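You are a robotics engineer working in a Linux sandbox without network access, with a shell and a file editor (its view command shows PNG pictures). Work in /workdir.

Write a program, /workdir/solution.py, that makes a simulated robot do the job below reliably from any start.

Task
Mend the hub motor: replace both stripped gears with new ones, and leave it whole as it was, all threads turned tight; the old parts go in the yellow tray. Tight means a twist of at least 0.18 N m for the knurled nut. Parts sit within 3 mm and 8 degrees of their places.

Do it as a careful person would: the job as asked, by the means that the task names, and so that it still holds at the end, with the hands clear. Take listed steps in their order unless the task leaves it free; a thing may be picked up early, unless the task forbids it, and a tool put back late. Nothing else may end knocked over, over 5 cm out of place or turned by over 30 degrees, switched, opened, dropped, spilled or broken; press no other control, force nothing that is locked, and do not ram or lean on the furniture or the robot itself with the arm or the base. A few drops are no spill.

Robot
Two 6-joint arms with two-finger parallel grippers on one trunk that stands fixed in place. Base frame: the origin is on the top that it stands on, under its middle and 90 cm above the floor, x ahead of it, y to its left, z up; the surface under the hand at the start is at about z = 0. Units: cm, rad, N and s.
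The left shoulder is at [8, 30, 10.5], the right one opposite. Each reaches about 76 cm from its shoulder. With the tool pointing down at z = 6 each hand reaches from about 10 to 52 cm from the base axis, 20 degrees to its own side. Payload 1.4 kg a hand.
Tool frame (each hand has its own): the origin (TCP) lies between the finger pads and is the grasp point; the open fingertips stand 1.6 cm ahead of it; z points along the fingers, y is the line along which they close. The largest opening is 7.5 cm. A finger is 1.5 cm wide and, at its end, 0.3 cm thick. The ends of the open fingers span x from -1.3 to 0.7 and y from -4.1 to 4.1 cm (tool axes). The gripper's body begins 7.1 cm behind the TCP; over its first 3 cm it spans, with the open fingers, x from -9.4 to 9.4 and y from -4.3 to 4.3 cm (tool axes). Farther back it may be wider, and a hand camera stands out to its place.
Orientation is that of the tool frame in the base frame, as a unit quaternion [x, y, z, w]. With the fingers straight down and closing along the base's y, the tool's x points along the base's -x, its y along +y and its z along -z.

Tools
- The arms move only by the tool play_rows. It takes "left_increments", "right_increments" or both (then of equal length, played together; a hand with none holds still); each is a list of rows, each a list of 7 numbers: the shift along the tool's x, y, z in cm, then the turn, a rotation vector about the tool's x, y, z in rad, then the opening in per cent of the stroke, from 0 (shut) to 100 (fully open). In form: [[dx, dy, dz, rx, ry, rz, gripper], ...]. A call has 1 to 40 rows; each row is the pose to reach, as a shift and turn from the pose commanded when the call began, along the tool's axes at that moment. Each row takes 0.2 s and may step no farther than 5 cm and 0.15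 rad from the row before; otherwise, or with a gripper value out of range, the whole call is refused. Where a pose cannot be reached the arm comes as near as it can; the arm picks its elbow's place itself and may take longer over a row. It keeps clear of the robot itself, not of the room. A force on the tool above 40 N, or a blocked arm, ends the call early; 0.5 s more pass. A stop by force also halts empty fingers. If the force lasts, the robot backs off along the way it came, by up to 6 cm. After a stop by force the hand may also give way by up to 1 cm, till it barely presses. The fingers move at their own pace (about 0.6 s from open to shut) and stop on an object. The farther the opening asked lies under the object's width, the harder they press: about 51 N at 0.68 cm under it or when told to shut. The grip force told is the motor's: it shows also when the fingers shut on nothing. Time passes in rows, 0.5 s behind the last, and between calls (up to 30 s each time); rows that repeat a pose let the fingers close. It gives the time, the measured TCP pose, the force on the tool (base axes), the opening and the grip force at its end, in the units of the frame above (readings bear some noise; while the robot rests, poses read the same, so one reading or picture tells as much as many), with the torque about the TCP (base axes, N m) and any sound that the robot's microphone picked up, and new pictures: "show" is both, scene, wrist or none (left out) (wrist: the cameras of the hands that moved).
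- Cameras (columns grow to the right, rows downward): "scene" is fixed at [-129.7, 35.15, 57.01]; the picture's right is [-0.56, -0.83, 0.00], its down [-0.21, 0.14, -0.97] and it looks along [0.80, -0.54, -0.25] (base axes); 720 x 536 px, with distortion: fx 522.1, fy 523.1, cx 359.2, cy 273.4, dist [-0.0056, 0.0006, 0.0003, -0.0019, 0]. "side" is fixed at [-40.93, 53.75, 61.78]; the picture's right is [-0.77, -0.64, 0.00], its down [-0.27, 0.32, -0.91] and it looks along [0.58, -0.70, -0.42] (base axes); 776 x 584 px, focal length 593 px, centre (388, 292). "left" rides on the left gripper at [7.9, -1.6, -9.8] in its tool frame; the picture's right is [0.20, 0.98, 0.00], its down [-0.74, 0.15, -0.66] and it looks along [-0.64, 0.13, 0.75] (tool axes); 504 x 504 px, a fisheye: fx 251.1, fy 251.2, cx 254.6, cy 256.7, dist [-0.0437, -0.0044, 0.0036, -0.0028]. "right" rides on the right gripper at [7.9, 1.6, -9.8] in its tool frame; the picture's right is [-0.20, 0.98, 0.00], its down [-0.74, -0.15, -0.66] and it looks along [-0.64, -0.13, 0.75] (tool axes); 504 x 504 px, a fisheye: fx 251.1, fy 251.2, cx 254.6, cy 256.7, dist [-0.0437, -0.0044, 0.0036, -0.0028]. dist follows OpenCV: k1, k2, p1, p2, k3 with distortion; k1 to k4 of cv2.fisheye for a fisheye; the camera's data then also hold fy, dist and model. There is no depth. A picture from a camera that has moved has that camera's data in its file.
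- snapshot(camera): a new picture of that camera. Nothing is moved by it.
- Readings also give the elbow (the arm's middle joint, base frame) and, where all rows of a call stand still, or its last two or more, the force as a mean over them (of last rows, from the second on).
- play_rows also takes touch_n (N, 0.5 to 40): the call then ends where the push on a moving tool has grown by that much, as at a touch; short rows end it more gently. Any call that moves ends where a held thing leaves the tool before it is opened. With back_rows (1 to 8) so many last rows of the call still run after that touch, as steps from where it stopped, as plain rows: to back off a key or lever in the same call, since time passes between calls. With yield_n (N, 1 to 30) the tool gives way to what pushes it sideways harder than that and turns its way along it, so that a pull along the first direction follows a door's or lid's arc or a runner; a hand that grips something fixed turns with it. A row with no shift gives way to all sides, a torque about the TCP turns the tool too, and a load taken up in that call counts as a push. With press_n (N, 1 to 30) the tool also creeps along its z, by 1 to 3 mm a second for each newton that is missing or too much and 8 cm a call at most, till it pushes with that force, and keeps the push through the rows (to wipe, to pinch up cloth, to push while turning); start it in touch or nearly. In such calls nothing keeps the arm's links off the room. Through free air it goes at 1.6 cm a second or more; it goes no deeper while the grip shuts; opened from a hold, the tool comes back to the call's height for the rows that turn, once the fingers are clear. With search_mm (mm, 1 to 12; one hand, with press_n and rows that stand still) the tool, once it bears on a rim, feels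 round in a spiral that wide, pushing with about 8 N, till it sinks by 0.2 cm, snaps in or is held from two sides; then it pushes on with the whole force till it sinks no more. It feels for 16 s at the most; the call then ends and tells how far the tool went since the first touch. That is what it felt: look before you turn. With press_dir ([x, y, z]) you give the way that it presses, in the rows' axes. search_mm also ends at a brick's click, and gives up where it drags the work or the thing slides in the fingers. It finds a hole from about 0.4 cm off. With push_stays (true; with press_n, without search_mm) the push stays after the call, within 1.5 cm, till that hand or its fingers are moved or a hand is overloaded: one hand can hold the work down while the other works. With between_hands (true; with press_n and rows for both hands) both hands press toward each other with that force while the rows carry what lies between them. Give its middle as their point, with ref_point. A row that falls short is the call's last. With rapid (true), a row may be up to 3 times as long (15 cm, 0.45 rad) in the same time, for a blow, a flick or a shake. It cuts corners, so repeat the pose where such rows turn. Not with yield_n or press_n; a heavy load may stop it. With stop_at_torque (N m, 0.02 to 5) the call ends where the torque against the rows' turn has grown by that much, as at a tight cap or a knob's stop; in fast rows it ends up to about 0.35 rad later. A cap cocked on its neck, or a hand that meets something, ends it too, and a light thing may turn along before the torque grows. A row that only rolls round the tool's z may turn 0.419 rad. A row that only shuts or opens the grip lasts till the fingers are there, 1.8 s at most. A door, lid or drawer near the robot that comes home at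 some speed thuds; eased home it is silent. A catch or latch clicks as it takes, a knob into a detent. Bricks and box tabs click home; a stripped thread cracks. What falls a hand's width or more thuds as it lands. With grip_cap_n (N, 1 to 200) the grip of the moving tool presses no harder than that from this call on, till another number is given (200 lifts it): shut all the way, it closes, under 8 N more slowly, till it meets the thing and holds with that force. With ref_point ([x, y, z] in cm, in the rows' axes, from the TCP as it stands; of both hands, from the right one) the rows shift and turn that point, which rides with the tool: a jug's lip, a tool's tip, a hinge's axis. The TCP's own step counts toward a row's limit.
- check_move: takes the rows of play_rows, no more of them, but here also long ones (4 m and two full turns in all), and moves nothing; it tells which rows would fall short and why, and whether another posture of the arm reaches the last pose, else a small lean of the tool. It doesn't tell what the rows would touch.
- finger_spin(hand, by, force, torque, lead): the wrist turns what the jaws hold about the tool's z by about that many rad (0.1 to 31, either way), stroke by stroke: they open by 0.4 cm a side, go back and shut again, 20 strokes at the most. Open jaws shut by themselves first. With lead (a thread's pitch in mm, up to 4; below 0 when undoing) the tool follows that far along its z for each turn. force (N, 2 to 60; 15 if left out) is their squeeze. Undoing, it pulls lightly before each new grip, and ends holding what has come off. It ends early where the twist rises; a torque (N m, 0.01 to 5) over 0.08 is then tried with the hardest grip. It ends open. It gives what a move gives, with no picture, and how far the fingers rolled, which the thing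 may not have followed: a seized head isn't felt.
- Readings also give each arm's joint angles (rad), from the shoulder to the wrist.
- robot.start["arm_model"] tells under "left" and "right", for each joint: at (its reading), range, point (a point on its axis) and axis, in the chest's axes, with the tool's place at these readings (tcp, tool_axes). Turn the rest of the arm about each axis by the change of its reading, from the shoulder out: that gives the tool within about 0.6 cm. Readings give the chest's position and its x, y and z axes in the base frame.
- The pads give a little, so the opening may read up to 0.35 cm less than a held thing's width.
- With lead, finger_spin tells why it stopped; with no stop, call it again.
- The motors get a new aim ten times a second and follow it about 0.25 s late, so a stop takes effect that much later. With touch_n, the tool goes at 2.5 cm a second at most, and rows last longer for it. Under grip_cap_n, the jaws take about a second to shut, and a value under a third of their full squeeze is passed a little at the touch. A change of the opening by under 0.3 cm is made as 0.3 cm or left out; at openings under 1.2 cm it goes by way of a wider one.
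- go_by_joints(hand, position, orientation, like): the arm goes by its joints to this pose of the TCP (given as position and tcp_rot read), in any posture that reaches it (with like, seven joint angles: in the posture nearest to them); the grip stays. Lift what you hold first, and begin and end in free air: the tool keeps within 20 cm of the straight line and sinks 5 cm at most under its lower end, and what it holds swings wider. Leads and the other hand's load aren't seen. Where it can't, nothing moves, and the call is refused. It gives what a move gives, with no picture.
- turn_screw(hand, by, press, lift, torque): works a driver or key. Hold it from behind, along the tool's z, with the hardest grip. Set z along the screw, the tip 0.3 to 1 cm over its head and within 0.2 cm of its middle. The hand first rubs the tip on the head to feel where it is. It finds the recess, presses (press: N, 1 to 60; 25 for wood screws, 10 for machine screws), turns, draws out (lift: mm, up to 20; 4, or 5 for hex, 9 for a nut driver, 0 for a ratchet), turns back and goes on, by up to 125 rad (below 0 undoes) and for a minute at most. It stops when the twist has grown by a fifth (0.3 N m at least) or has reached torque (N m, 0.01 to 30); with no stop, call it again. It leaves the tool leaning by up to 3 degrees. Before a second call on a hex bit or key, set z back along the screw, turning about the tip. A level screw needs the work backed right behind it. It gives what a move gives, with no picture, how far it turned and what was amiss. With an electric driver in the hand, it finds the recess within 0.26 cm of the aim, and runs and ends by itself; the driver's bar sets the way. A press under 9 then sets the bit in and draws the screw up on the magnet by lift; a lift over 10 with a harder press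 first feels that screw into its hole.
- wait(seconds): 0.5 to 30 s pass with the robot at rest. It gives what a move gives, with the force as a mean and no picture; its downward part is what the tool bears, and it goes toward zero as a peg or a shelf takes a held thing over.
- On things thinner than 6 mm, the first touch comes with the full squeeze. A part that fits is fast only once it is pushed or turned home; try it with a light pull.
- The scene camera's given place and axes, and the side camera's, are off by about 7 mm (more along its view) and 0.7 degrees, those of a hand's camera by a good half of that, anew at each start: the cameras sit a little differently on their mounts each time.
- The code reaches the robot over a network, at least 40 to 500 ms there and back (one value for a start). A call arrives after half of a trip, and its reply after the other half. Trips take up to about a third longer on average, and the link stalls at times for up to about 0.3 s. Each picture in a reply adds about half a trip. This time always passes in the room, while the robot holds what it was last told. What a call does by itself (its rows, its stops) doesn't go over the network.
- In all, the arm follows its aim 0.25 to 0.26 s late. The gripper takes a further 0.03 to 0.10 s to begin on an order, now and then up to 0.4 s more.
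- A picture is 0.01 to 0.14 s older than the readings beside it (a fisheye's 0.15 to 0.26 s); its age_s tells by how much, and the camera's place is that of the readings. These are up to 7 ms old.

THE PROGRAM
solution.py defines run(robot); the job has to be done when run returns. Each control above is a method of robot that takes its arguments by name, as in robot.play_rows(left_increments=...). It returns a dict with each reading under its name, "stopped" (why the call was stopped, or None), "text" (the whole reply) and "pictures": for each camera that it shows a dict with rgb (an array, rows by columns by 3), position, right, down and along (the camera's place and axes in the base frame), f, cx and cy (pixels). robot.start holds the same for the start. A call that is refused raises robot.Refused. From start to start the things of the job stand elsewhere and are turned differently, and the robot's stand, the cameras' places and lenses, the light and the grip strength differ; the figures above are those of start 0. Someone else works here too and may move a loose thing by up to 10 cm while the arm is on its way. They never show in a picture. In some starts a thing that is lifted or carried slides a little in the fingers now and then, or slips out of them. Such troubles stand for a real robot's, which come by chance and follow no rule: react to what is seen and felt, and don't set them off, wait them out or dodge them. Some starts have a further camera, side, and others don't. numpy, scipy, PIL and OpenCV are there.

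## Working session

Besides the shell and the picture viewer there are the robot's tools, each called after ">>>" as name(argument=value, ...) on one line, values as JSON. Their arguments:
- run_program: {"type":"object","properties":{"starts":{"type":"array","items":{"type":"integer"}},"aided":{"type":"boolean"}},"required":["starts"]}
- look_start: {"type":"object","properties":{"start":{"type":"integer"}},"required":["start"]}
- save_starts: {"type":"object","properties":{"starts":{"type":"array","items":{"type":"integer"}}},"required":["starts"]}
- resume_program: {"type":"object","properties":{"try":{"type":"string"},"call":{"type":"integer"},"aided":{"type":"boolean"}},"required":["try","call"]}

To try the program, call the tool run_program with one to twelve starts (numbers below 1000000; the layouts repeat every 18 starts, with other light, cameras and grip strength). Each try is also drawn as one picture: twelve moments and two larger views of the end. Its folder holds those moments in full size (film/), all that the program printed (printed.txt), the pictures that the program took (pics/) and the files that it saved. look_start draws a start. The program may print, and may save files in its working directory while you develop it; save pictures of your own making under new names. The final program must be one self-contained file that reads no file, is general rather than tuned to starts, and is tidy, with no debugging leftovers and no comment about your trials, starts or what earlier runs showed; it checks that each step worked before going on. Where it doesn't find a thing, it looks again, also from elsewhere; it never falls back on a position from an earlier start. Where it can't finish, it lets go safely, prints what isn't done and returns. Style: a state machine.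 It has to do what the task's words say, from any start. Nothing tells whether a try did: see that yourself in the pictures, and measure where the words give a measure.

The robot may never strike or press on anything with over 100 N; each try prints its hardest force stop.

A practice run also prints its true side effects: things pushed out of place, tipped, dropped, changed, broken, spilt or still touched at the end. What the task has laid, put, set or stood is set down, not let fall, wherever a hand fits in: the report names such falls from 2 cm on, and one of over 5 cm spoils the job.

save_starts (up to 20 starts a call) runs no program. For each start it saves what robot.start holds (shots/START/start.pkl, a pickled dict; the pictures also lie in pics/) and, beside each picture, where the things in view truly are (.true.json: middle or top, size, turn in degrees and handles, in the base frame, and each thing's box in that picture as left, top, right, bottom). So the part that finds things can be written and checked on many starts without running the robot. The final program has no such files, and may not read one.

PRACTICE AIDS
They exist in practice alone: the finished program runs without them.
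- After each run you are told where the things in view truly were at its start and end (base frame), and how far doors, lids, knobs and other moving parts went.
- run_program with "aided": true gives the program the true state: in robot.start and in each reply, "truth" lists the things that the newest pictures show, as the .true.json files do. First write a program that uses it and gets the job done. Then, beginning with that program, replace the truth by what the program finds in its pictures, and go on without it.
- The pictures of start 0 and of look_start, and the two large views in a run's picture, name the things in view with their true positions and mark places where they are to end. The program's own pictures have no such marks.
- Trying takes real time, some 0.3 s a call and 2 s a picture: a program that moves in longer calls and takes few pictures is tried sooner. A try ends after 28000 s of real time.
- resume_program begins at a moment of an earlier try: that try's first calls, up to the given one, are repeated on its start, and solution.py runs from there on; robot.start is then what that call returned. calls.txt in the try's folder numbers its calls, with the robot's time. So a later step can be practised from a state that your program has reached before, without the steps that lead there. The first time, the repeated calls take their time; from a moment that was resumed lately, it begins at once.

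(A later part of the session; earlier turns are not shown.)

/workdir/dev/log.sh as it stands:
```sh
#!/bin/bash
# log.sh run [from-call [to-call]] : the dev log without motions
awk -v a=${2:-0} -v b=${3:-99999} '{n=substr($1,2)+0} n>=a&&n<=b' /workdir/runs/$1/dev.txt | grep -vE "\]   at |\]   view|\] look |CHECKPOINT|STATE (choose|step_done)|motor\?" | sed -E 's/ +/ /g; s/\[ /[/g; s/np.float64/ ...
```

```bash
cd /workdir/dev; for s in 100 101 106; do echo == $s; ./log.sh 029_start$s | grep -E "DROP|TRUTH|SETBACK|SKIP|spot" | cut -c1-230 | head -50; done
```

```text
== 100
[28 42s] spot yellow tray [36.89 -22.38 2.72] [36.2 -21.5 2.47] 0.001 0.806 0.622
[28 42s] spot new gear [29.89 20.12 3.42] [29.84 20.24 2.48] 1.621 0.783 0.173
[28 42s] spot new gear [23.89 20.87 3.42] [23.72 20.75 2.48] 1.423 0.778 0.131
[104 215s] DROP nut park [0.26 28.11 4. ]
[105 223s] SETBACK dropped
[105 223s] TRUTH [('knurled nut', [32.3, 33.9, 0.6], 0)]
[120 247s] spot nut [37.64 5.87 13.15] None None 0 None
[128 258s] spot nut [31.39 32.87 2.95] [31.49 33.44 1.38] 1.608 0.838 1.411
[128 258s] TRUTH [('knurled nut', [32.3, 33.9, 0.6], 0)]
[246 498s] DROP stripped gear scrap [3.86 -20.68 14.19]
[247 505s] SETBACK dropped
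[247 505s] TRUTH [('planet gear', [31.8, 3.3, 6.4], 0), ('planet gear', [24.3, 21.3, 2.2], 0), ('planet gear', [30.4, 20.7, 2.2], 0), ('gear retainer', [40.1, 41.2, 0.6], 0), ('stripped gear
[255 515s] spot stripped gear [37.14 2.87 13.62] [36.51 2.42 12.9 ] 37.488 0.312 1.171
[261 531s] spot stripped gear [33.39 7.12 13.62] None None 0 None
[261 531s] spot stripped gear [31.39 5.87 7.62] [30.72 5.21 6.58] 44.336 0.459 0.874
[261 531s] spot stripped gear [29.14 6.62 11.62] None None 0 None
[261 531s] spot stripped gear [33.64 11.87 13.62] None None 0 None
[269 548s] spot stripped gear [38.64 37.62 2.22] [39.07 38.35 0.21] 31.769 0.385 1.187
[269 548s] spot stripped gear [36.64 38.87 2.22] [35.96 38. 2.68] 22.679 0.291 2.576
[269 548s] spot stripped gear [38.64 43.12 2.22] [39.24 43.33 0.05] 56.781 0.675 0.724
[269 548s] spot stripped gear [31.39 5.87 7.62] [31.06 5.38 5.83] 46.436 0.458 1.058
[269 548s] TRUTH [('planet gear', [31.8, 3.3, 6.4], 0), ('planet gear', [24.3, 21.3, 2.2], 0), ('planet gear', [30.4, 20.7, 2.2], 0), ('gear retainer', [40.1, 41.2, 0.6], 0), ('stripped gear
[269 548s] SETBACK there is no way to hold the stripped gear
[269 548s] TRUTH [('planet gear', [31.8, 3.3, 6.4], 0), ('planet gear', [24.3, 21.3, 2.2], 0), ('planet gear', [30.4, 20.7, 2.2], 0), ('gear retainer', [40.1, 41.2, 0.6], 0), ('stripped gear
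[271 573s] TRUTH [('planet gear', [31.8, 3.3, 6.4], 0), ('planet gear', [24.3, 21.3, 2.2], 0), ('planet gear', [30.4, 20.7, 2.2], 0), ('gear retainer', [40.1, 41.2, 0.6], 0), ('stripped gear
[271 573s] SETBACK there is no way to hold the stripped gear
[271 573s] TRUTH [('planet gear', [31.8, 3.3, 6.4], 0), ('planet gear', [24.3, 21.3, 2.2], 0), ('planet gear', [30.4, 20.7, 2.2], 0), ('gear retainer', [40.1, 41.2, 0.6], 0), ('stripped gear
[272 574s] TRUTH [('planet gear', [31.8, 3.3, 6.4], 0), ('planet gear', [24.3, 21.3, 2.2], 0), ('planet gear', [30.4, 20.7, 2.2], 0), ('gear retainer', [40.1, 41.2, 0.6], 0), ('stripped gear
[272 574s] SETBACK there is no way to hold the stripped gear
[272 574s] TRUTH [('planet gear', [31.8, 3.3, 6.4], 0), ('planet gear', [24.3, 21.3, 2.2], 0), ('planet gear', [30.4, 20.7, 2.2], 0), ('gear retainer', [40.1, 41.2, 0.6], 0), ('stripped gear
[273 576s] SKIP stripped gear
[386 788s] DROP spacer take [-1.58 35.34 3.25]
[387 790s] SETBACK dropped
[387 790s] TRUTH [('seal spacer', [30.4, 41.6, 0.5], 0)]
[396 801s] spot spacer [29.14 41.12 2.92] [29.48 41.2 1.31] 2.55 0.841 1.233
[396 801s] TRUTH [('seal spacer', [30.4, 41.6, 0.5], 0)]
== 101
[28 43s] spot yellow tray [37.53 -21.59 1.94] [37.04 -20.97 1.64] 0.001 0.767 0.539
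[28 43s] spot new gear [21.03 12.41 2.64] [20.96 12.29 1.69] 1.225 0.822 0.075
[28 43s] spot new gear [26.03 21.91 2.64] [25.86 21.97 1.69] 1.655 0.752 0.068
[104 221s] DROP nut park [-1.12 9.3 11.2 ]
[105 226s] SETBACK dropped
[105 226s] TRUTH [('knurled nut', [30.6, 14.7, 1.8], 0)]
[114 238s] spot nut [31.03 14.66 2.17] [30.78 14.76 1.71] 2.87 0.739 1.008
[114 238s] TRUTH [('knurled nut', [30.6, 14.7, 1.8], 0)]
[183 378s] DROP retainer park [3.45 18.86 16.06]
[184 383s] SETBACK dropped
[184 383s] TRUTH [('gear retainer', [35.0, 24.5, 1.7], 17)]
[192 393s] spot retainer [35.53 24.91 1.09] [34.9 24.46 1.52] 17.204 0.764 1.15
[192 393s] TRUTH [('gear retainer', [35.0, 24.5, 1.7], 17)]
[202 416s] DROP retainer park [7.2 30.17 7.12]
[203 421s] SETBACK dropped
[203 421s] TRUTH [('gear retainer', [39.2, 34.9, 0.6], 0)]
[212 437s] spot retainer [38.78 35.41 2.29] [38.93 35.26 0.44] 0.283 0.77 1.124
[212 437s] TRUTH [('gear retainer', [39.2, 34.9, 0.6], 0)]
[249 525s] DROP stripped gear scrap [1.63 -18.9 12.04]
[250 528s] SETBACK dropped
[250 528s] TRUTH [('planet gear', [31.7, 3.3, 6.4], 0), ('planet gear', [25.9, 22.0, 2.2], 0), ('planet gear', [20.8, 12.4, 2.2], 0), ('gear retainer', [40.1, 39.3, 0.6], 0), ('stripped gear
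[259 540s] spot stripped gear [35.78 -10.09 2.64] [35.23 -9.61 1.57] 32.231 0.323 0.287
[265 561s] spot stripped gear [35.78 -10.09 2.64] [35.17 -9.6 1.75] 27.718 0.337 0.251
[265 561s] spot stripped gear [27.53 8.91 10.84] None None 0 None
[265 561s] spot stripped gear [31.78 6.41 6.84] [30.9 5.87 6.22] 38.642 0.481 0.68
[265 561s] TRUTH [('planet gear', [31.7, 3.3, 6.4], 0), ('planet gear', [25.9, 22.0, 2.2], 0), ('planet gear', [20.8, 12.4, 2.2], 0), ('stripped gear', [35.3, -10.2, 2.2], 180), ('stripped g
[267 580s] SETBACK the stripped gear is not where it was
[267 580s] TRUTH [('planet gear', [31.7, 3.3, 6.4], 0), ('planet gear', [25.9, 22.0, 2.2], 0), ('planet gear', [20.8, 12.4, 2.2], 0), ('gear retainer', [40.1, 39.3, 0.6], 0), ('stripped gear
[275 594s] spot stripped gear [41.03 38.41 2.64] None None 0 None
[275 594s] spot stripped gear [37.28 37.16 1.44] None None 0 None
[275 594s] spot stripped gear [35.53 -10.34 2.64] [36.52 -11.03 2.02] 43.027 0.388 0.35
[275 594s] spot stripped gear [32.03 6.41 6.84] [31.09 6.08 6.32] 37.256 0.446 0.983
[281 616s] spot stripped gear [35.78 -10.09 2.64] [35.08 -9.54 1.91] 45.615 0.354 0.282
[281 616s] spot stripped gear [27.78 8.66 10.84] None None 0 None
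[289 635s] spot stripped gear [41.28 37.66 1.44] [41.26 38.97 0.3 ] 50.925 0.44 0.762
[289 635s] spot stripped gear [38.53 36.41 1.44] [39.44 35.95 -1.02] 44.962 0.453 0.937
[289 635s] spot stripped gear [38.78 41.66 1.44] [39.79 41.79 -0.5 ] 50.145 0.0 0.731
[289 635s] spot stripped gear [41.78 39.91 1.44] [42.13 39.95 -0.86] 22.986 0.625 1.019
[289 635s] TRUTH [('planet gear', [31.7, 3.3, 6.4], 0), ('planet gear', [25.9, 22.0, 2.2], 0), ('planet gear', [20.8, 12.4, 2.2], 0), ('gear retainer', [40.1, 39.3, 0.6], 0), ('stripped gear
[291 664s] SETBACK the stripped gear is not where it was
[291 664s] TRUTH [('planet gear', [25.9, 22.0, 2.2], 0), ('planet gear', [20.8, 12.4, 2.2], 0), ('gear retainer', [40.1, 39.3, 0.6], 0)]
[299 679s] spot stripped gear [41.03 41.41 1.44] [40.92 41.1 -0.03] 54.412 0.302 0.946
[299 679s] spot stripped gear [37.28 37.66 1.44] [36.65 38.13 2.07] 40.864 0.289 1.066
[299 679s] spot stripped gear [39.78 36.91 1.44] [39.35 37.68 1.34] 48.278 0.266 0.974
[299 679s] spot stripped gear [36.53 39.91 2.64] [36.68 39.45 1.88] 21.576 0.272 1.307
[305 722s] spot stripped gear [35.78 -10.09 2.64] [35.02 -9.67 1.82] 29.716 0.388 0.262
[305 722s] spot stripped gear [26.78 8.91 12.84] None None 0 None
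[305 722s] spot stripped gear [31.78 6.41 6.84] [31.19 6.51 5.86] 38.776 0.438 0.833
[313 746s] spot stripped gear [41.53 37.91 1.44] [41.43 39.21 0.17] 52.589 0.548 0.757
[313 746s] spot stripped gear [38.28 36.41 1.44] [39.09 36.41 -1.2 ] 35.909 0.533 0.668
== 106
[28 45s] spot yellow tray [36.51 -21.92 1.74] [35.56 -21.62 1.53] 0.0 0.748 0.293
[28 45s] spot new gear [29.51 18.08 2.44] [29.43 18.07 1.51] 1.397 0.83 0.086
[28 45s] spot new gear [34.26 15.08 2.44] [34.33 14.93 1.45] 1.289 0.786 0.1
[167 357s] DROP retainer park [3.26 15.13 16.14]
[168 362s] SETBACK dropped
[168 362s] TRUTH [('gear retainer', [34.4, 19.7, 3.0], 18)]
[176 372s] spot retainer [34.26 18.83 2.09] [33.86 19.09 2.62] 18.873 0.716 0.562
[176 372s] TRUTH [('gear retainer', [34.4, 19.7, 3.0], 18)]
[186 398s] DROP retainer park [0.24 21.24 7.17]
[187 402s] SETBACK dropped
[187 402s] TRUTH [('gear retainer', [31.6, 26.2, 1.4], 12)]
[196 414s] spot retainer [31.51 26.33 0.89] [31.11 25.66 1.03] 12.129 0.749 1.282
[196 414s] TRUTH [('gear retainer', [31.6, 26.2, 1.4], 12)]
[206 437s] DROP retainer park [7.92 32.97 10.28]
[207 442s] SETBACK dropped
[207 442s] TRUTH [('gear retainer', [39.1, 38.8, 0.6], 0)]
[216 454s] spot retainer [38.76 38.33 2.09] [38.74 38.44 0.25] 0.668 0.754 1.145
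[216 454s] TRUTH [('gear retainer', [39.1, 38.8, 0.6], 0)]
[289 627s] DROP new gear mount [0.3 5.39 9.7 ]
[290 632s] SETBACK dropped
[290 632s] TRUTH [('planet gear', [31.7, 3.3, 6.4], 0), ('planet gear', [28.8, 18.9, 2.6], 134), ('planet gear', [34.8, 15.4, 2.2], 0), ('gear retainer', [39.9, 40.6, 0.6], 0), ('stripped ge
[299 647s] spot new gear [27.76 18.08 2.44] [28.13 18.16 2.15] 25.754 0.305 0.129
[299 647s] spot new gear [35.51 0.33 1.24] None None 0 None
[299 647s] spot new gear [28.26 8.83 8.84] [28.49 8.84 7.5 ] 4.962 0.207 0.338
[299 647s] spot new gear [27.76 6.08 6.64] [28.23 6.36 6.21] 51.068 0.228 0.339
[305 679s] spot new gear [28.01 18.33 2.44] None None 0 None
[305 679s] spot new gear [28.26 9.58 10.64] None None 0 None
[305 679s] spot new gear [27.51 2.33 10.64] [27.06 2. 9.63] 46.538 0.272 0.598
[305 679s] spot new gear [28.01 5.33 12.64] None None 0 None
[313 698s] spot new gear [28.01 17.83 2.44] [28.18 18.2 2.32] 30.72 0.352 0.142
[313 698s] spot new gear [32.26 48.58 2.44] None None 0 None
[313 698s] spot new gear [35.51 50.58 1.24] None None 0 None
[313 698s] spot new gear [33.01 -0.92 2.44] None None 0 None
[321 718s] spot new gear [29.01 51.33 2.44] None None 0 None
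[321 718s] spot new gear [27.76 17.33 2.44] None None 0 None
[321 718s] spot new gear [34.51 35.83 2.44] [34.27 36.3 2.07] 47.017 0.124 0.309
[321 718s] spot new gear [-8.99 59.08 2.44] None None 0 None
[321 718s] SETBACK the new gear was not found
[321 718s] TRUTH [('planet gear', [28.6, 18.3, 2.6], 134), ('planet gear', [34.8, 15.4, 2.2], 0), ('gear retainer', [39.9, 40.6, 0.6], 0)]
[328 738s] spot new gear [27.76 18.08 2.44] [28.11 18.1 2.06] 24.026 0.317 0.146
[328 738s] spot new gear [35.51 0.33 1.24] None None 0 None
[328 738s] spot new gear [28.26 8.83 8.84] [28.35 8.81 7.54] 6.791 0.238 0.336
[328 738s] spot new gear [27.76 6.08 6.64] [28.19 6.21 6.06] 48.933 0.181 0.341
[334 769s] spot new gear [28.01 18.33 2.44] None None 0 None
[334 769s] spot new gear [28.26 9.58 10.64] None None 0 None
[334 769s] spot new gear [27.51 2.33 10.64] [28. 1.69 9.12] 34.798 0.243 0.379
[334 769s] spot new gear [28.01 5.58 12.64] None None 0 None
[342 788s] spot new gear [27.76 17.83 2.44] [28.09 17.91 2.88] 47.111 0.463 0.146
[342 788s] spot new gear [32.26 48.58 2.44] None None 0 None
[342 788s] spot new gear [33.01 -0.67 2.44] None None 0 None
```

```bash
cd /workdir/dev; for s in 100 101 103 105 106 107; do echo == $s; grep -E "DROP|TRUTH" /workdir/runs/029_start$s/dev.txt | awk '/DROP/{print; getline; print}' | sed -E "s/\('planet gear', \[31.[0-9], 3.[0-9], 6.4\], 0\), //; s/\('gear retainer', \[[0-9., ]*\], 0\), //; s/ +/ /g" | cut -c1-300; done; grep -l "slipped out" /workdir/runs/0*/printed.txt
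```

```text
== 100
[104 215s] DROP nut park [ 0.26 28.11 4. ]
[105 223s] TRUTH [('knurled nut', [32.3, 33.9, 0.6], 0)]
[246 498s] DROP stripped gear scrap [ 3.86 -20.68 14.19]
[247 505s] TRUTH [('planet gear', [24.3, 21.3, 2.2], 0), ('planet gear', [30.4, 20.7, 2.2], 0), ('stripped gear', [36.6, -19.7, 2.6], 0), ('stripped gear', [39.2, -10.5, 2.2], 180)]
[386 788s] DROP spacer take [-1.58 35.34 3.25]
[387 790s] TRUTH [('seal spacer', [30.4, 41.6, 0.5], 0)]
== 101
[104 221s] DROP nut park [-1.12 9.3 11.2 ]
[105 226s] TRUTH [('knurled nut', [30.6, 14.7, 1.8], 0)]
[183 378s] DROP retainer park [ 3.45 18.86 16.06]
[184 383s] TRUTH [('gear retainer', [35.0, 24.5, 1.7], 17)]
[202 416s] DROP retainer park [ 7.2 30.17 7.12]
[203 421s] TRUTH [('gear retainer', [39.2, 34.9, 0.6], 0)]
[249 525s] DROP stripped gear scrap [ 1.63 -18.9 12.04]
[250 528s] TRUTH [('planet gear', [25.9, 22.0, 2.2], 0), ('planet gear', [20.8, 12.4, 2.2], 0), ('stripped gear', [35.3, -10.2, 2.2], 180), ('stripped gear', [29.3, 7.7, 6.4], 0)]
[326 794s] DROP stripped gear scrap [-7.33 5.63 9.71]
[327 799s] TRUTH [('planet gear', [25.9, 22.0, 2.2], 0), ('planet gear', [20.6, 12.2, 2.2], 0), ('stripped gear', [35.3, -10.2, 2.2], 180), ('stripped gear', [17.5, 17.2, 1.0], 0)]
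== 103
[104 229s] DROP nut park [-1.13 17.48 8.53]
[105 235s] TRUTH [('knurled nut', [30.5, 22.7, 1.8], 0)]
[206 423s] DROP cover take [-0.1 0.02 13.45]
[207 427s] TRUTH [('motor cover', [31.7, 6.3, 8.6], 0)]
[312 671s] DROP new gear take [ 5.83 10.61 5.28]
[313 674s] TRUTH [('planet gear', [27.4, 26.4, 1.0], 0), ('planet gear', [37.5, 17.0, 2.2], 0)]
[330 720s] DROP new gear take [ 5.76 10.82 4.41]
[331 722s] TRUTH [('planet gear', [27.4, 26.4, 1.0], 0), ('planet gear', [37.3, 17.2, 2.2], 0)]
[350 770s] DROP new gear mount [-5.04 10.04 9.05]
[351 777s] TRUTH [('planet gear', [27.4, 26.4, 1.0], 0), ('planet gear', [26.8, 16.8, 2.2], 0)]
[393 869s] DROP new gear take [-4.29 19.93 1.4 ]
[394 871s] TRUTH [('planet gear', [27.6, 26.5, 1.0], 0), ('planet gear', [34.4, 7.8, 6.4], 0)]
[413 907s] DROP new gear mount [-3.04 7.9 8.65]
[414 912s] TRUTH [('planet gear', [29.4, 15.8, 2.2], 0), ('planet gear', [34.4, 7.8, 6.4], 0), ('stripped gear', [36.9, -19.7, 2.6], 0), ('stripped gear', [37.8, -25.2, 2.6], 0)]
[433 943s] DROP new gear mount [-7.52 5.77 9.7 ]
[434 949s] TRUTH [('planet gear', [23.4, 12.3, 2.2], 0), ('planet gear', [34.4, 7.8, 6.4], 0), ('gear retainer', [15.7, 54.2, 0.6], 0)]
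== 105
[123 240s] DROP spacer take [-0.08 -0.06 11.76]
[124 242s] TRUTH [('seal spacer', [31.7, 6.3, 10.9], 0)]
== 106
[167 357s] DROP retainer park [ 3.26 15.13 16.14]
[168 362s] TRUTH [('gear retainer', [34.4, 19.7, 3.0], 18)]
[186 398s] DROP retainer park [ 0.24 21.24 7.17]
[187 402s] TRUTH [('gear retainer', [31.6, 26.2, 1.4], 12)]
[206 437s] DROP retainer park [ 7.92 32.97 10.28]
[207 442s] TRUTH [('gear retainer', [39.1, 38.8, 0.6], 0)]
[289 627s] DROP new gear mount [0.3 5.39 9.7 ]
[290 632s] TRUTH [('planet gear', [28.8, 18.9, 2.6], 134), ('planet gear', [34.8, 15.4, 2.2], 0), ('stripped gear', [36.3, -18.5, 2.6], 0), ('stripped gear', [36.9, -24.6, 2.6], 0)]
[391 923s] DROP new gear mount [-7.3 5.61 9.7 ]
[392 928s] TRUTH [('planet gear', [28.6, 18.3, 2.6], 134), ('planet gear', [24.3, 11.9, 2.2], 0), ('stripped gear', [36.3, -18.7, 2.6], 0), ('stripped gear', [36.9, -24.6, 2.6], 0)]
[436 1007s] DROP retainer mount [ 0.54 8.76 16.14]
[437 1014s] TRUTH [('gear retainer', [32.9, 16.1, 2.2], 6)]
[453 1069s] DROP retainer take [ 1.13 10.06 5.04]
[454 1072s] TRUTH [('gear retainer', [32.9, 16.5, 2.2], 6)]
[471 1105s] DROP retainer take [ 1.2 10.37 6.21]
[472 1108s] TRUTH [('gear retainer', [32.9, 17.0, 2.3], 6)]
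== 107
[144 313s] DROP cover park [-7.41 41.66 4. ]
[145 322s] TRUTH [('motor cover', [25.6, 49.4, 1.8], 0)]
[372 792s] DROP spacer mount [-0.29 8.4 12.44]
[373 797s] TRUTH [('seal spacer', [32.2, 16.3, 1.7], 0)]
[390 825s] DROP spacer take [0.61 9.99 5.36]
[391 828s] TRUTH [('seal spacer', [32.3, 16.3, 1.7], 0)]
```

```bash
cd /workdir/dev; cat src/g_shapes.py src/h_seeing.py
```

```text
# ---------------------------------------------------------------- the parts' shapes

ALWAYS, NEAR, FAR = 0, 1, -1
PIN_CIRCLE, PIN_TOP, AXLE_TOP = 3.0, 7.9, 12.9
PLANET_TEETH, RING_TEETH = 14, 38
RED, BLUE, PALE = (200, 35, 30), (20, 70, 150), (235, 232, 222)
YELLOW, BROWN = (225, 180, 50), (165, 110, 55)


def log_colour(rgb):
    return np.log(np.maximum(rgb, 0) + 15.0)


def tint_error(rgb, colour):
    """How far colours lie from the given one, whatever their brightness; up to 1 counts as alike."""
    seen, wanted = (c - c.mean(-1, keepdims=True) for c in (log_colour(rgb), log_colour(colour)))
    along = (seen - wanted) @ unit(wanted)
    across = norm(seen - wanted - along[..., None] * unit(wanted))
    return np.hypot(along / (0.22 + 0.4 * norm(wanted)), across / (0.15 + 0.15 * norm(wanted)))


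def circle(radius, z, side=ALWAYS, sign=0, middle=(0, 0, 0), hollow=False):
    """Edge points, each as a row: place, direction along, direction out of the material, side, sign.

    side tells whether an edge counts always, or only where its wall faces the camera (NEAR) or not (FAR);
    sign is 1 where the material is brighter than what lies beside it, and 0 where it may be either.
    """
    count = int(np.clip(14 * radius + 8, 10, 60))
    angles = np.arange(count) * 2 * np.pi / count
    return np.c_[np.add(middle, radius * heading(angles) + z * UP), heading(angles + np.pi / 2),
                 heading(angles) * (-1 if hollow else 1), np.tile([side, sign], (count, 1))]


def rectangle(half_x, half_y, z, side):
    """Edge points on the sides of a rectangle."""
    rows = []
    for angle, (ahead, beside) in zip(np.arange(4) * np.pi / 2, [(half_x, half_y), (half_y, half_x)] * 2):
        outward, along = turn_z(angle).T[:2]
        rows += [[*(ahead * outward + share * beside * along + z * UP), *along, *outward, side, 1]
                 for share in np.linspace(-0.85, 0.85, 12)]
    return np.array(rows)


def flanks(count, root, tip, z, side, sign=1):
    """Edge points on the flanks of teeth; root and tip are each a radius and half the tooth's width there."""
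    rows = []
    for angle in np.arange(count) * 2 * np.pi / count:
        for hand in (-1, 1):
            start, end = (turn_z(angle) @ [radius, hand * half, z] for radius, half in (root, tip))
            along = unit(end - start)
            outward = np.cross(UP, along) * hand * np.sign(tip[0] - root[0])
            rows += [[*(start + share * (end - start)), *along, *outward, side, sign] for share in (0.4, 0.7)]
    return np.array(rows)


class Shape:
    """A thing as a stack of drums (radius, bottom, top) about its z axis, and the edges by which it is seen.

    period is the turn after which it looks the same (None: any turn); skin holds points all over its outside.
    """

    def __init__(self, drums, edges, period=None):
        self.drums, self.edges, self.period = np.array(drums, float), np.vstack(edges), period
        self.hub, self.shoulder, self.top = self.drums[-1]
        self.skin = np.vstack([self.edges] + [circle(radius, z) for radius, bottom, top in self.drums
                                              for z in np.linspace(bottom, top, int(top - bottom) + 2)])[:, :3]
        self.radius, self.height = norm(self.skin[:, :2]).max(), self.skin[:, 2].max()

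    def image(self, view):
        """The picture in which its edges are sought."""
        return view.rgb.astype(np.float32)

    def hides(self, points, eye):
        """Which points (in the part's frame) lie behind it for the eye."""
        way = eye - points
        hidden = np.zeros(len(points), bool)
        nearest = -(points[:, :2] * way[:, :2]).sum(1) / ((way[:, :2] ** 2).sum(1) + 1e-9)
        for radius, bottom, top in self.drums:
            ends = np.sort((np.array([bottom + 0.03, top - 0.03]) - points[:, 2:]) / (way[:, 2:] + 1e-9), 1)
            share = np.clip(nearest, np.maximum(ends[:, 0], 0), ends[:, 1])
            hidden |= (ends[:, 1] > 0) & (norm((points + share[:, None] * way)[:, :2]) < radius - 0.05)
        return hidden

    def outline(self, pose, view, screens=()):
        """The part's edges for fit_outline; screens are (shape, pose) of things that may stand before it."""
        points, along, outward, (side, sign) = self.edges[:, :3], self.edges[:, 3:6], self.edges[:, 6:9], self.edges[:, 9:].T
        eye = pose.into(view.pose.p)
        facing = (outward * unit(eye - points)).sum(1)
        counts = np.select([side == NEAR, side == FAR], [facing > 0.15, facing < 0.05], True) & ~self.hides(points, eye)
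        counts &= (eye[2] > points[:, 2]) | (facing > 0)
        for shape, place in screens:
            counts &= ~shape.hides(place.into(pose.out(points)), place.into(view.pose.p))
        seen = view.pose.inverse() @ pose
        return seen.out(points), along @ seen.R.T, outward @ seen.R.T, counts, sign

    def fit(self, views, pose, spread, reaches=(4, 3, 2, 1.5), axes=None, screens=()):
        """The pose that fits the pictures, and the share of the edges found. spread: shifts and turns in the axes."""
        axes = np.eye(3) if axes is None else axes
        grip = Pose([0, 0, (self.shoulder + self.height) / 2])

        def placed(x):
            return (pose @ grip).moved(axes @ x[:3], axes @ x[3:]) @ grip.inverse()

        x, share, count = fit_outline(views, lambda x, view: self.outline(placed(x), view, screens), spread, reaches,
                                      [self.image(view) for view in views])
        return placed(x), share if count >= 12 else 0.0


class YellowShape(Shape):
    """A thing that is seen by the border of its colour alone."""

    def image(self, view):
        return np.float32(100 * np.clip(2 - tint_error(view.rgb, YELLOW), 0, 1.2))


PINS = PIN_CIRCLE * heading(np.arange(3) * 2 * np.pi / 3)
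NUT = Shape([(1.45, 0, 1.06)], [circle(1.45, 1.06), circle(1.45, 0, NEAR), circle(0.6, 1.06, hollow=True)])
SPACER = Shape([(1.17, 0, 1.0)], [circle(1.15, 1.0), circle(1.17, 0, NEAR), circle(0.65, 1.0, hollow=True)])
COVER = Shape([(5.8, 0, 1.6), (COVER_FACE, 1.6, 2.4), (1.82, 2.4, 3.6)],
              [circle(COVER_FACE, 2.4), circle(5.8, 0, NEAR), circle(1.82, 3.62), circle(0.65, 3.62, hollow=True)])
RETAINER = Shape([(3.9, 0, 0.3), (1.22, 0.3, 1.3)],
                 [circle(3.9, 0.3, FAR), circle(3.9, 0, NEAR), circle(1.22, 1.3), circle(1.22, 0.3, NEAR),
                  circle(0.65, 1.3, hollow=True)] + [circle(0.42, 0.3, middle=pin, hollow=True) for pin in PINS],
                 2 * np.pi / 3)
GEAR, OLD_GEAR = (Shape([(1.45, 0, 1.0), (1.0, 1.0, 2.0)],
                        [circle(1.0, 2.0), circle(0.4, 2.0, sign=1, hollow=True),
                         flanks(PLANET_TEETH, (1.45, 0.22), (1.95, 0.07), 1.0, FAR, sign)],
                        2 * np.pi / PLANET_TEETH) for sign in (1, 0))
AXLE = Shape([(0.62, 6.4, AXLE_TOP)], [circle(0.6, z) for z in np.arange(7, AXLE_TOP, 0.4)])
RIM = Shape([(6.2, 1.6, 5.4)], [circle(5.8, 6.8, FAR), circle(5.1, 6.8, hollow=True)])
SHELL = Shape(RIM.drums, [RIM.edges, flanks(RING_TEETH, (5.05, 0.22), (4.5, 0.08), 6.4, ALWAYS)], 2 * np.pi / RING_TEETH)
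HUBS = Shape([(0.7, 6.4, AXLE_TOP)], [circle(radius, 7.4, middle=pin, hollow=hollow) for pin in PINS
                                  for radius, hollow in ((1.0, False), (0.4, True))], 2 * np.pi / 3)
TRAY_FLOOR = (5.9, 4.4)     # half its length and width
TRAY = YellowShape([(4.5, 0, 0.4)], [rectangle(6.5, 5.0, 3.0, FAR), rectangle(6.5, 5.0, 0, NEAR)], np.pi)


# ---------------------------------------------------------------- finding things

HELD_FAST = 1e-4    # the spread of what a fit must not change
SEEN = 0.33         # the least share of a thing's outline that shows where the thing is expected
CELL = 0.25         # size of a cell in a plan of the bench


def colour_error(shape, pose, views, colour, screens=()):
    """The tint_error that three quarters of the thing's top keep under, as the views show it."""
    points = pose.out(circle(0.75 * shape.hub, shape.top)[:, :3])
    errors = np.concatenate([tint_error(view.colours(view.project(points)), colour)[in_sight(view, points, screens)]
                             for view in views])
    return np.percentile(errors, 75) if len(errors) else np.inf


def in_sight(view, points, screens=()):
    seen = view.shows(view.project(points))
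    for shape, place in screens:
        seen &= ~shape.hides(place.into(points), place.into(view.pose.p))
    return seen


def turned_to_holes(pose, views, screens):
    """The retainer's pose, turned about its axis till its holes lie on spots that are not yellow."""
    def unlikeness(pose):
        points = pose.out(np.vstack([circle(0.12, 0.15, middle=pin)[:, :3] for pin in PINS]))
        return sum((np.minimum(tint_error(view.colours(view.project(points)), YELLOW), 2) - 1) @ in_sight(view, points, screens)
                   for view in views)

    return max((pose @ Pose(np.zeros(3), turn_z(yaw)) for yaw in np.arange(-60, 60, 2) * DEG), key=unlikeness)


def plan_grid(centre, half):
    steps = np.arange(-half, half, CELL)
    return np.stack(np.meshgrid(centre[0] + steps, centre[1] + steps, [centre[2]], indexing="ij"), -1)[:, :, 0]


def tray_is_there(view, pose, screens):
    """Whether the border of the yellow fits the tray's outline better at this pose than anywhere round it."""
    r, g, b = np.moveaxis(log_colour(np.float32(view.rgb)), 2, 0)
    yellow = np.clip((np.minimum(r, g) - b - 0.7) / 0.4, -1, 1)
    points, _, outward, counts, _ = TRAY.outline(pose, view, screens)
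    shifts, score = plan_grid(np.zeros(3), 12)[::2, ::2].reshape(-1, 1, 3), 0
    for beyond in -2.0, -0.7, 0.7, 1.5:
        uv = view.pixels((points + beyond * outward)[counts] + shifts @ view.pose.R)
        score -= np.sign(beyond) * (view.colours(uv, yellow) * view.shows(uv)).sum(1) / (4 * counts.sum() + 1)
    dev.note("tray?", score.max(), shifts[score.argmax()])  # dev
    return score.max() > 0.5 and norm(shifts[score.argmax(), 0]) < 1.6


def from_above(view, grid):
    """The view's colours on a level grid, and the cells that it shows from near enough and steeply enough."""
    uv, way = view.project(grid), view.pose.p - grid
    return view.colours(uv), view.shows(uv) & (norm(way) < 50) & (way[..., 2] > 0.4 * norm(way))


def ring_mean(values, shown, inner, outer):
    """For each cell, the mean of the shown values in a ring round it, and the share of the ring that is shown."""
    off = np.hypot(*np.mgrid[-int(outer / CELL):int(outer / CELL) + 1, -int(outer / CELL):int(outer / CELL) + 1]) * CELL
    ring = ((off >= inner) & (off <= outer)).astype(np.float32)
    total, share = (cv2.filter2D(np.float32(a), -1, ring / ring.sum(), borderType=cv2.BORDER_CONSTANT)
                    for a in (values * shown, shown))
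    return total / np.maximum(share, 0.05), share


def likely_places(shape, colour, views, grids):
    """The places, best first, where a patch of the thing's size and colour stands out in the views.

    grids: pairs of a level grid and a mask of the cells where the thing's middle may be.
    """
    peaks = []
    for grid, allowed in grids:
        total, count = np.zeros((2, *allowed.shape))
        for view in views:
            rgb, shown = from_above(view, grid)
            unlike = np.minimum(norm(log_colour(rgb) - log_colour(colour)), 1.3) + (tint_error(rgb, colour) > 1.2)
            within, seen = ring_mean(unlike, shown, 0.3 * shape.radius, 0.75 * shape.radius)
            around, _ = ring_mean(np.minimum(unlike, 1.3), shown, 1.1 * shape.radius, 1.1 * shape.radius + 1)
            total += (around - within) * (seen > 0.6)
            count += seen > 0.6
        score = total / (count + 0.5) * allowed
        best = (score == cv2.dilate(score, np.ones((9, 9)))) & (score > 0.08)
        peaks += zip(score[best], grid[best])
    places = []
    for _, place in sorted(peaks, key=lambda peak: -peak[0]):
        if all(norm((place - other)[:2]) > 1.2 * shape.radius for other in places):
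            places.append(place)
    return places


def fit_anyhow(shape, views, middle, screens):
    """Fits a thing whose middle is about known: upright first, then leaning. Gives pose, share and the views used."""
    rim = circle(0.8 * shape.radius, 0)[:, :3] + middle
    views = sorted((view for view in views if in_sight(view, rim, screens).mean() > 0.5),
                   key=lambda view: norm(view.pose.p - middle))[:4]
    best, most = None, 0
    if len(views) < 2:
        return best, most, views
    yaws = np.arange(0, shape.period or 1e-3, 0.4 if shape is TRAY else 0.15)
    spread = [0.4, 0.4, 0.5, *[HELD_FAST if shape is TRAY else 0.08] * 2, 0.1 if shape.period else HELD_FAST]
    reaches = (12, 7, 4, 3, 2) if shape.radius > 5 else (7, 4, 3, 2)
    for leans in [np.zeros(3)], 0.55 * heading(np.arange(6) * np.pi / 3):
        for lean, yaw in itertools.product(leans, yaws):
            guess = Pose(middle, turn(lean) @ turn_z(yaw)) @ Pose(-shape.height / 2 * UP)
            pose, share = shape.fit(views, guess, spread, reaches, screens=screens)
            if share > most:
                best, most = pose, share
        if most > 0.7 or shape is TRAY:
            break
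    if best is None:
        return best, most, views
    if shape is RETAINER:
        best = turned_to_holes(best, views, screens)
    return *shape.fit(views, best, spread, screens=screens), views


def plain_cells(views, grid):
    """The cells of a level grid where the views show a bare, even top; specks do not count."""
    plain, count = np.zeros((2, *grid.shape[:2]))
    for view in views:
        rgb, shown = from_above(view, grid)
        image = log_colour(cv2.medianBlur(np.float32(rgb), 5))
        change = norm(cv2.morphologyEx(image, cv2.MORPH_GRADIENT, np.ones((3, 3))))
        plain += shown & (change < 0.13)
        count += shown
    _, labels, stats, _ = cv2.connectedComponentsWithStats(np.uint8(plain <= 0.6 * count))
    return (labels == 0) | (stats[labels, cv2.CC_STAT_AREA] * CELL ** 2 < 4)
```

```bash
cd /workdir/dev; cat src/a_geometry.py src/e_hand.py src/d_chain.py
```

```text
import contextlib
import functools
import itertools

import cv2
import numpy as np
from scipy.ndimage import gaussian_filter1d
from scipy.spatial.transform import Rotation

UP = np.array([0.0, 0.0, 1.0])
DEG = np.pi / 180


class Setback(Exception):
    """A step did not work; the state machine looks again and decides anew."""


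class GiveUp(Exception):
    """The job cannot be finished."""


# ---------------------------------------------------------------- geometry

def turn(vector):
    return cv2.Rodrigues(np.asarray(vector, float))[0]


def turn_z(angle):
    return turn([0.0, 0.0, angle])


def turn_vector(matrix):
    return Rotation.from_matrix(matrix).as_rotvec()


def turn_between(a, b):
    """The shortest turn that takes the unit vector a to b."""
    axis = np.cross(a, b)
    return turn(axis * np.arctan2(norm(axis), a @ b) / (norm(axis) + 1e-12))


def norm(v):
    return np.linalg.norm(v, axis=-1)


def unit(v):
    return v / (norm(v)[..., None] + 1e-12)


def wrap(angle, period=2 * np.pi):
    return (angle + period / 2) % period - period / 2


def heading(angle):
    return np.stack([np.cos(angle), np.sin(angle), np.zeros_like(angle)], -1)


def bearing(v):
    return np.arctan2(v[..., 1], v[..., 0])


def at_height(point, z):
    return np.array([point[0], point[1], z])


def orthonormal(matrix):
    u, _, v = np.linalg.svd(matrix)
    return u @ v


class Pose:
    """A frame: its origin p and its axes, the columns of R."""

    def __init__(self, p, R=None):
        self.p = np.array(p, float)
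        self.R = np.eye(3) if R is None else R

    def __matmul__(self, other):
        return Pose(self.out(other.p), self.R @ other.R)

    def inverse(self):
        return Pose(-self.p @ self.R, self.R.T)

    def out(self, points):
        return np.asarray(points, float) @ self.R.T + self.p

    def into(self, points):
        return (np.asarray(points, float) - self.p) @ self.R

    def moved(self, shift, rotation=(0.0, 0.0, 0.0)):
        return Pose(self.p + shift, turn(rotation) @ self.R)

    def raised(self, height):
        return self.moved(height * UP)

    def backed(self, way):
        """Drawn back along its own z."""
        return self.moved(-way * self.R[:, 2])

    @property
    def yaw(self):
        return bearing(self.R[:, 0])

    @property
    def tilt(self):
        return np.arccos(np.clip(self.R[2, 2], -1, 1))

    def way_to(self, other):
        return np.r_[other.p - self.p, turn_vector(other.R @ self.R.T)]

    def towards(self, other, share):
        way = self.way_to(other) * share
        return self.moved(way[:3], way[3:])


def gauss_newton(residuals, x, steps=6, robust=None):
    """Least squares for x, which is counted in standard deviations of a prior at zero."""
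    x = np.array(x, float)
    for _ in range(steps):
        r = residuals(x)
        jacobian = np.stack([residuals(x + d) - r for d in np.eye(len(x)) * 1e-4], 1) / 1e-4
        weighted = jacobian.T / (1 + (r / robust) ** 2) if robust else jacobian.T
        step = np.linalg.solve(weighted @ jacobian + np.eye(len(x)), weighted @ r + x)
        x -= step
        if np.abs(jacobian @ step).max(initial=0) < 0.02:
            break
    return x


# ---------------------------------------------------------------- the hand

STROKE = 7.5
POINTING_DOWN = np.diag([-1.0, 1.0, -1.0])
FRICTION = np.array([0.003, 0.005, 0.004, 0.004, 0.003, 0.005])


class Hand:
    """The left hand. Its poses are true ones: the readings, corrected by the chain's model and the last picture."""

    def __init__(self, robot):
        self.robot = robot
        self.chain = Chain(robot.start, "left")
        self.q = np.array(robot.start["left_joint angles"])[JOINTS]
        self.play = np.zeros(6)
        self._note(robot.start)
        self.told_mount = self.mount = self.read.inverse() @ View(robot.start["pictures"]["left"]).told
        self.fix = np.zeros(6)
        self.map = None
        self.order = self.q
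        self.opening = STROKE
        self.in_step = False

    def _note(self, reply):
        q = np.array(reply["left_joint angles"])[JOINTS]
        self.read = Pose(reply["left_position"], Rotation.from_quat(reply["left_tcp_rot"]).as_matrix())
        miss = np.r_[self.read.p - self.chain.read(q).p, 0, 0, 0]
        q = q + 0.5 * np.linalg.lstsq(self.chain.jacobian(q), miss, rcond=1e-3)[0]
        self._track(q)
        self.width, self.squeeze = reply["left_width"], reply["left_grasp_force"]
        self.force, self.torque = np.array(reply["left_force"]), np.array(reply["left_ft_torque"])
        self.stopped = reply.get("stopped")

    def _track(self, q):
        self.play = np.clip(self.play + (q - self.q) / 0.0026, -1, 1)
        self.q = q

    def pose_at(self, q):
        return self.chain.true(q, self.play).moved(self.fix[:3], self.fix[3:])

    @property
    def pose(self):
        return self.pose_at(self.q)

    @property
    def aim(self):
        """The pose that the standing order asks for."""
        return self.pose_at(self.order)

    @property
    def slack(self):
        """How far the order lies beyond the tool."""
        return self.aim.p - self.pose.p

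    @property
    def shoulder(self):
        return self.chain.pivots[0]

    def stance(self, point, lean=0.0, roll=0.0):
        """A pose that points down, leaning outward; at no roll the camera is on the shoulder's side."""
        facing = turn_z(bearing(np.asarray(point) - self.shoulder))
        return Pose(point, facing @ turn([0, -lean, 0]) @ turn_z(roll) @ POINTING_DOWN)

    def roll_of(self, pose):
        return wrap(bearing(-pose.R[:, 0]) - bearing(pose.p - self.shoulder))

    def joints_near(self, goal):
        """The joint angles that come nearest to a pose."""
        first = np.array([-bearing(goal.p - self.shoulder), 0.3, 1.4, 1.2, 1.57, 0.0])
        return self.chain.solve(goal, first, self.pose_at)

    def reaches(self, *goals):
        """Whether the tool can take these poses with the elbow still bent."""
        for goal in goals:
            q = self.joints_near(goal)
            miss = self.pose_at(q).way_to(goal)
            if norm(miss[:3]) > 0.05 or norm(miss[3:]) > 0.2 * DEG or q[2] < 0.55:
                return False
        return True

    def least_leaning(self, point, roll=0.0):
        """The stance at a point that leans no more than it has to."""
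        for lean in np.arange(0, 60, 3) * DEG:
            if self.reaches(self.stance(point + 1.5 * UP, lean, roll)):
                return self.stance(point, lean, roll)
        raise Setback("a place is out of reach")

    def play_orders(self, orders, opening=None, **options):
        """Plays a list of joint angles as rows; a stop is a setback."""
        self.opening = self.opening if opening is None else float(np.clip(opening, 0, STROKE))
        for first in range(0, len(orders), 40):
            part, origin = orders[first:first + 40], self.chain.read(self.order)
            ways = [origin.inverse() @ self.chain.read(q) for q in part]
            rows = [[*way.p.tolist(), *turn_vector(way.R).tolist(), 100 * self.opening / STROKE] for way in ways]
            reply = self.robot.play_rows(left_increments=rows, **options)
            if not reply["stopped"]:
                for q in part:
                    self._track(np.clip(self.q, q - FRICTION, q + FRICTION))
            self._note(reply)
            self.order = part[-1]
            dev.motion(self, reply)  # dev
            if self.stopped or any("out of reach" in key for key in reply):
                self.order, self.in_step = self.q, False
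                raise Setback(f"the arm stopped short ({self.stopped or 'out of reach'})")

    def path(self, goals, pace, twist):
        """Joint angles along straight lines through the goals; a row is at most pace (cm) and twist (rad) long."""
        q, here, orders = self.order, self.aim, []
        for goal in goals:
            way = here.way_to(goal)
            count = max(1, int(np.ceil(max(norm(way[:3]) / pace, norm(way[3:]) / twist))))
            for k in range(1, count + 1):
                q = self.chain.solve(here.towards(goal, k / count), q, self.pose_at)
                orders.append(q)
            here = goal
            if norm(self.pose_at(q).p - goal.p) > 0.3:
                raise Setback("a pose is out of reach")
        return orders

    def move(self, *goals, pace=2.5, rest=1):
        orders = self.path(goals, pace, min(0.13, 0.2 * pace))
        self.play_orders(orders + orders[-1:] * rest)

    def spin(self, *goals):
        """Rolls the hand briskly through goals that lie close together."""
        orders = self.path(goals, 1, 0.3)
        self.play_orders(orders + orders[-1:], rapid=True)

    def creep(self, *goals, pace=0.15):
        """Goes from goal to goal, making up for the slack that the joints' friction leaves each time."""
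        for goal in goals:
            self.move(goal.moved(self.slack), pace=pace)

    def resume(self):
        """Gives the arm a known order again after a stop. The hand has to be in free air."""
        if not self.in_step:
            pose, like = self.chain.read(self.q), np.insert(self.q, 2, 0.0)
            self.order, self.in_step = self.q, True
            self._note(self.robot.go_by_joints(hand="left", position=pose.p.tolist(), like=like.tolist(),
                                               orientation=Rotation.from_matrix(pose.R).as_quat().tolist()))

    def grip(self, opening, cap=200):
        self.play_orders([self.order] * (6 if cap < 200 else 2), opening, grip_cap_n=cap)

    def look(self):
        """A new picture; where the map knows the surroundings, it also corrects the hand's pose."""
        view = View(self.robot.snapshot(camera="left")["pictures"]["left"])
        view.q = self.chain.solve(view.told @ self.told_mount.inverse(), self.q, self.chain.read)
        view.play, view.width = self.play, self.width
        view.pose = self.chain.true(view.q, self.play) @ self.mount
        view.agreed = 0
        if self.map:
            view.hidden = gripper_shadow(view, self.mount)
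            before = view.pose  # dev
            view.agreed = self.map.locate(view, (0.06, 0.002))
            dev.note("look", view.agreed, before.way_to(view.pose) * [10, 10, 10, 57, 57, 57])  # dev
            self.fix = self.chain.true(self.q, self.play).way_to(view.pose @ self.mount.inverse())
        view.tool = view.pose @ self.mount.inverse()
        dev.view(view)  # dev
        return view


# ---------------------------------------------------------------- the arm's kinematics

JOINTS = [0, 1, 3, 4, 5, 6]
LINK_WEIGHTS = np.array([0.0, 13.7, 9.8, 4.4, 3.9, 6.9])


class Chain:
    """Kinematics as the motors read them, and a fitted model of where the tool truly is."""

    # The errors: each joint's offset, sag and slack, the base's shift and lean, the tool's shift.
    SPREAD = np.r_[[0.03] * 6, [0.0, 0.002, 0.003, 0.005, 0.012, 0.02], [0.0005] * 6, [1.5] * 3, [0.02] * 3, [0.1] * 3]
    USUAL = np.r_[[0.0] * 6, [0.0, 0.001, 0.002, 0.004, 0.011, 0.012], [-0.0026] + [-0.0003] * 5, [0.0] * 9]

    def __init__(self, start, side):
        model = start["arm_model"][side]
        chest = Pose(start["chest position"], orthonormal(np.array(start["chest axes"], float).T))
        self.rest = np.array(model["at"])[JOINTS]
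        self.limits = np.array(model["range"])[JOINTS]
        self.pivots = chest.out(np.array(model["point"])[JOINTS])
        self.axes = unit(np.array(model["axis"])[JOINTS]) @ chest.R.T
        self.tool = chest @ Pose(model["tcp"], orthonormal(np.array(model["tool_axes"], float).T))
        self.errors = self.USUAL.copy()

    def forward(self, q):
        """The tool's pose, and the joints' axes and pivots."""
        frame, axes, pivots = Pose(np.zeros(3)), [], []
        for axis, pivot, angle in zip(self.axes, self.pivots, q - self.rest):
            axes.append(frame.R @ axis)
            pivots.append(frame.out(pivot))
            rotation = turn(axis * angle)
            frame = frame @ Pose(pivot - rotation @ pivot, rotation)
        return frame @ self.tool, np.array(axes), np.array(pivots)

    def read(self, q):
        return self.forward(q)[0]

    def jacobian(self, q):
        pose, axes, pivots = self.forward(q)
        return np.vstack([np.cross(axes, pose.p - pivots).T, axes.T])

    def gravity(self, q):
        """Rough torques of the links' weights on the joints, in N m."""
        pose, axes, pivots = self.forward(q)
        middles = np.array([pivots[1], pivots[1:3].mean(0), pivots[2:4].mean(0), pivots[4], pivots[5], pose.out([0, 0, -10])])
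        levers = np.cross(middles - pivots[:, None], -UP)
        return (np.einsum("jlk,jk->jl", levers, axes) * np.triu(np.ones((6, 6)))) @ LINK_WEIGHTS / 100

    def true(self, q, play, errors=None):
        """Where the tool truly is; play tells for each joint (-1 to 1) which way it moved last."""
        e = self.errors if errors is None else errors
        pose = self.read(q + e[:6] + e[6:12] * self.gravity(q) + e[12:18] * play) @ Pose(e[24:])
        lean = turn(e[21:24])
        return Pose(self.pivots[0] + e[18:21] + lean @ (pose.p - self.pivots[0]), lean @ pose.R)

    def solve(self, goal, q, model):
        """Joint angles near q for which model(q) is the goal; at a joint's end the place wins over the turn."""
        low, high = self.limits[:, 0] + 0.012, self.limits[:, 1] - 0.012
        weight = np.repeat([1.0, 2.0], 3)
        for _ in range(30):
            jacobian, miss = self.jacobian(q) * weight[:, None], model(q).way_to(goal) * weight
            step = np.linalg.solve(jacobian.T @ jacobian + 1e-4 * np.eye(6), jacobian.T @ miss)
            jacobian *= ~((q <= low) & (step < 0) | (q >= high) & (step > 0))
            step = np.linalg.solve(jacobian.T @ jacobian + 1e-4 * np.eye(6), jacobian.T @ miss)
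            q = np.clip(q + step * min(1, 0.4 / (np.abs(step).max() + 1e-9)), low, high)
            if np.abs(step).max() < 2e-4:
                break
        return q
```

```bash
cd /workdir/runs; grep -H "Setback" 02[0-8]_*/printed.txt | cut -c1-200 | head -60; grep -H -i -E "slip|slid" 02[0-8]_*/*.txt | grep -v dev.txt | cut -c1-240 | head
```

```text
022_start10/printed.txt:FAILED Setback("the pictures do not agree with the arm's readings")
023_start0/printed.txt:Setback: no clear way was found
023_start0/printed.txt:Setback: no clear way was found
023_start0/printed.txt:Setback: no clear way was found
023_start0/printed.txt:Setback: no clear way was found
023_start0/printed.txt:Setback: no clear way was found
023_start0/printed.txt:Setback: no clear way was found
023_start0/printed.txt:Setback: no clear way was found
024_start0/printed.txt:Setback: a pose is out of reach
024_start0/printed.txt:Setback: a pose is out of reach
024_start0/printed.txt:Setback: a pose is out of reach
024_start0/printed.txt:Setback: a pose is out of reach
024_start0/printed.txt:Setback: a pose is out of reach
024_start0/printed.txt:Setback: a pose is out of reach
024_start0/printed.txt:Setback: a pose is out of reach
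025_start0/printed.txt:Setback: no clear way was found
025_start0/printed.txt:Setback: no clear way was found
025_start0/printed.txt:Setback: no clear way was found
025_start0/printed.txt:Setback: no clear way was found
025_start0/printed.txt:Setback: no clear way was found
025_start0/printed.txt:Setback: no clear way was found
025_start0/printed.txt:Setback: no clear way was found
027_start1/printed.txt:Setback: the new gear is not where it was
027_start12/printed.txt:Setback: the cover is not where it was
027_start15/printed.txt:Setback: the spacer does not go down
027_start16/printed.txt:Setback: the retainer is not where it was
027_start16/printed.txt:Setback: the retainer was not found
027_start16/printed.txt:Setback: the retainer was not found
027_start16/printed.txt:Setback: the retainer was not found
027_start16/printed.txt:Setback: the motor's inside was not made out
027_start16/printed.txt:Setback: the stripped gear is not where it was
027_start2/printed.txt:Setback: the yellow tray is not where it was
027_start2/printed.txt:Setback: the arm stopped short (stopped in row 11 (left hand): the held thing left the tool; the commanded pose is now the measured one)
027_start2/printed.txt:Setback: the arm stopped short (stopped in row 6 (left hand): the held thing left the tool; the commanded pose is now the measured one)
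027_start7/printed.txt:Setback: the nut is not where it was
027_start9/printed.txt:Setback: the yellow tray is not where it was
027_start9/printed.txt:Setback: a pose is out of reach
027_start9/printed.txt:Setback: a pose is out of reach
027_start9/printed.txt:Setback: a pose is out of reach
027_start9/printed.txt:Setback: a pose is out of reach
027_start9/printed.txt:Setback: a pose is out of reach
027_start9/printed.txt:Setback: a pose is out of reach
028_start38/printed.txt:Setback: the cover is not where it was
028_start38/printed.txt:Setback: the cover is not where it was
028_start38/printed.txt:Setback: the cover is not where it was
028_start38/printed.txt:Setback: the cover is not where it was
028_start38/printed.txt:Setback: the cover is not where it was
028_start38/printed.txt:Setback: the cover is not where it was
028_start38/printed.txt:Setback: the nut is not where it was
```

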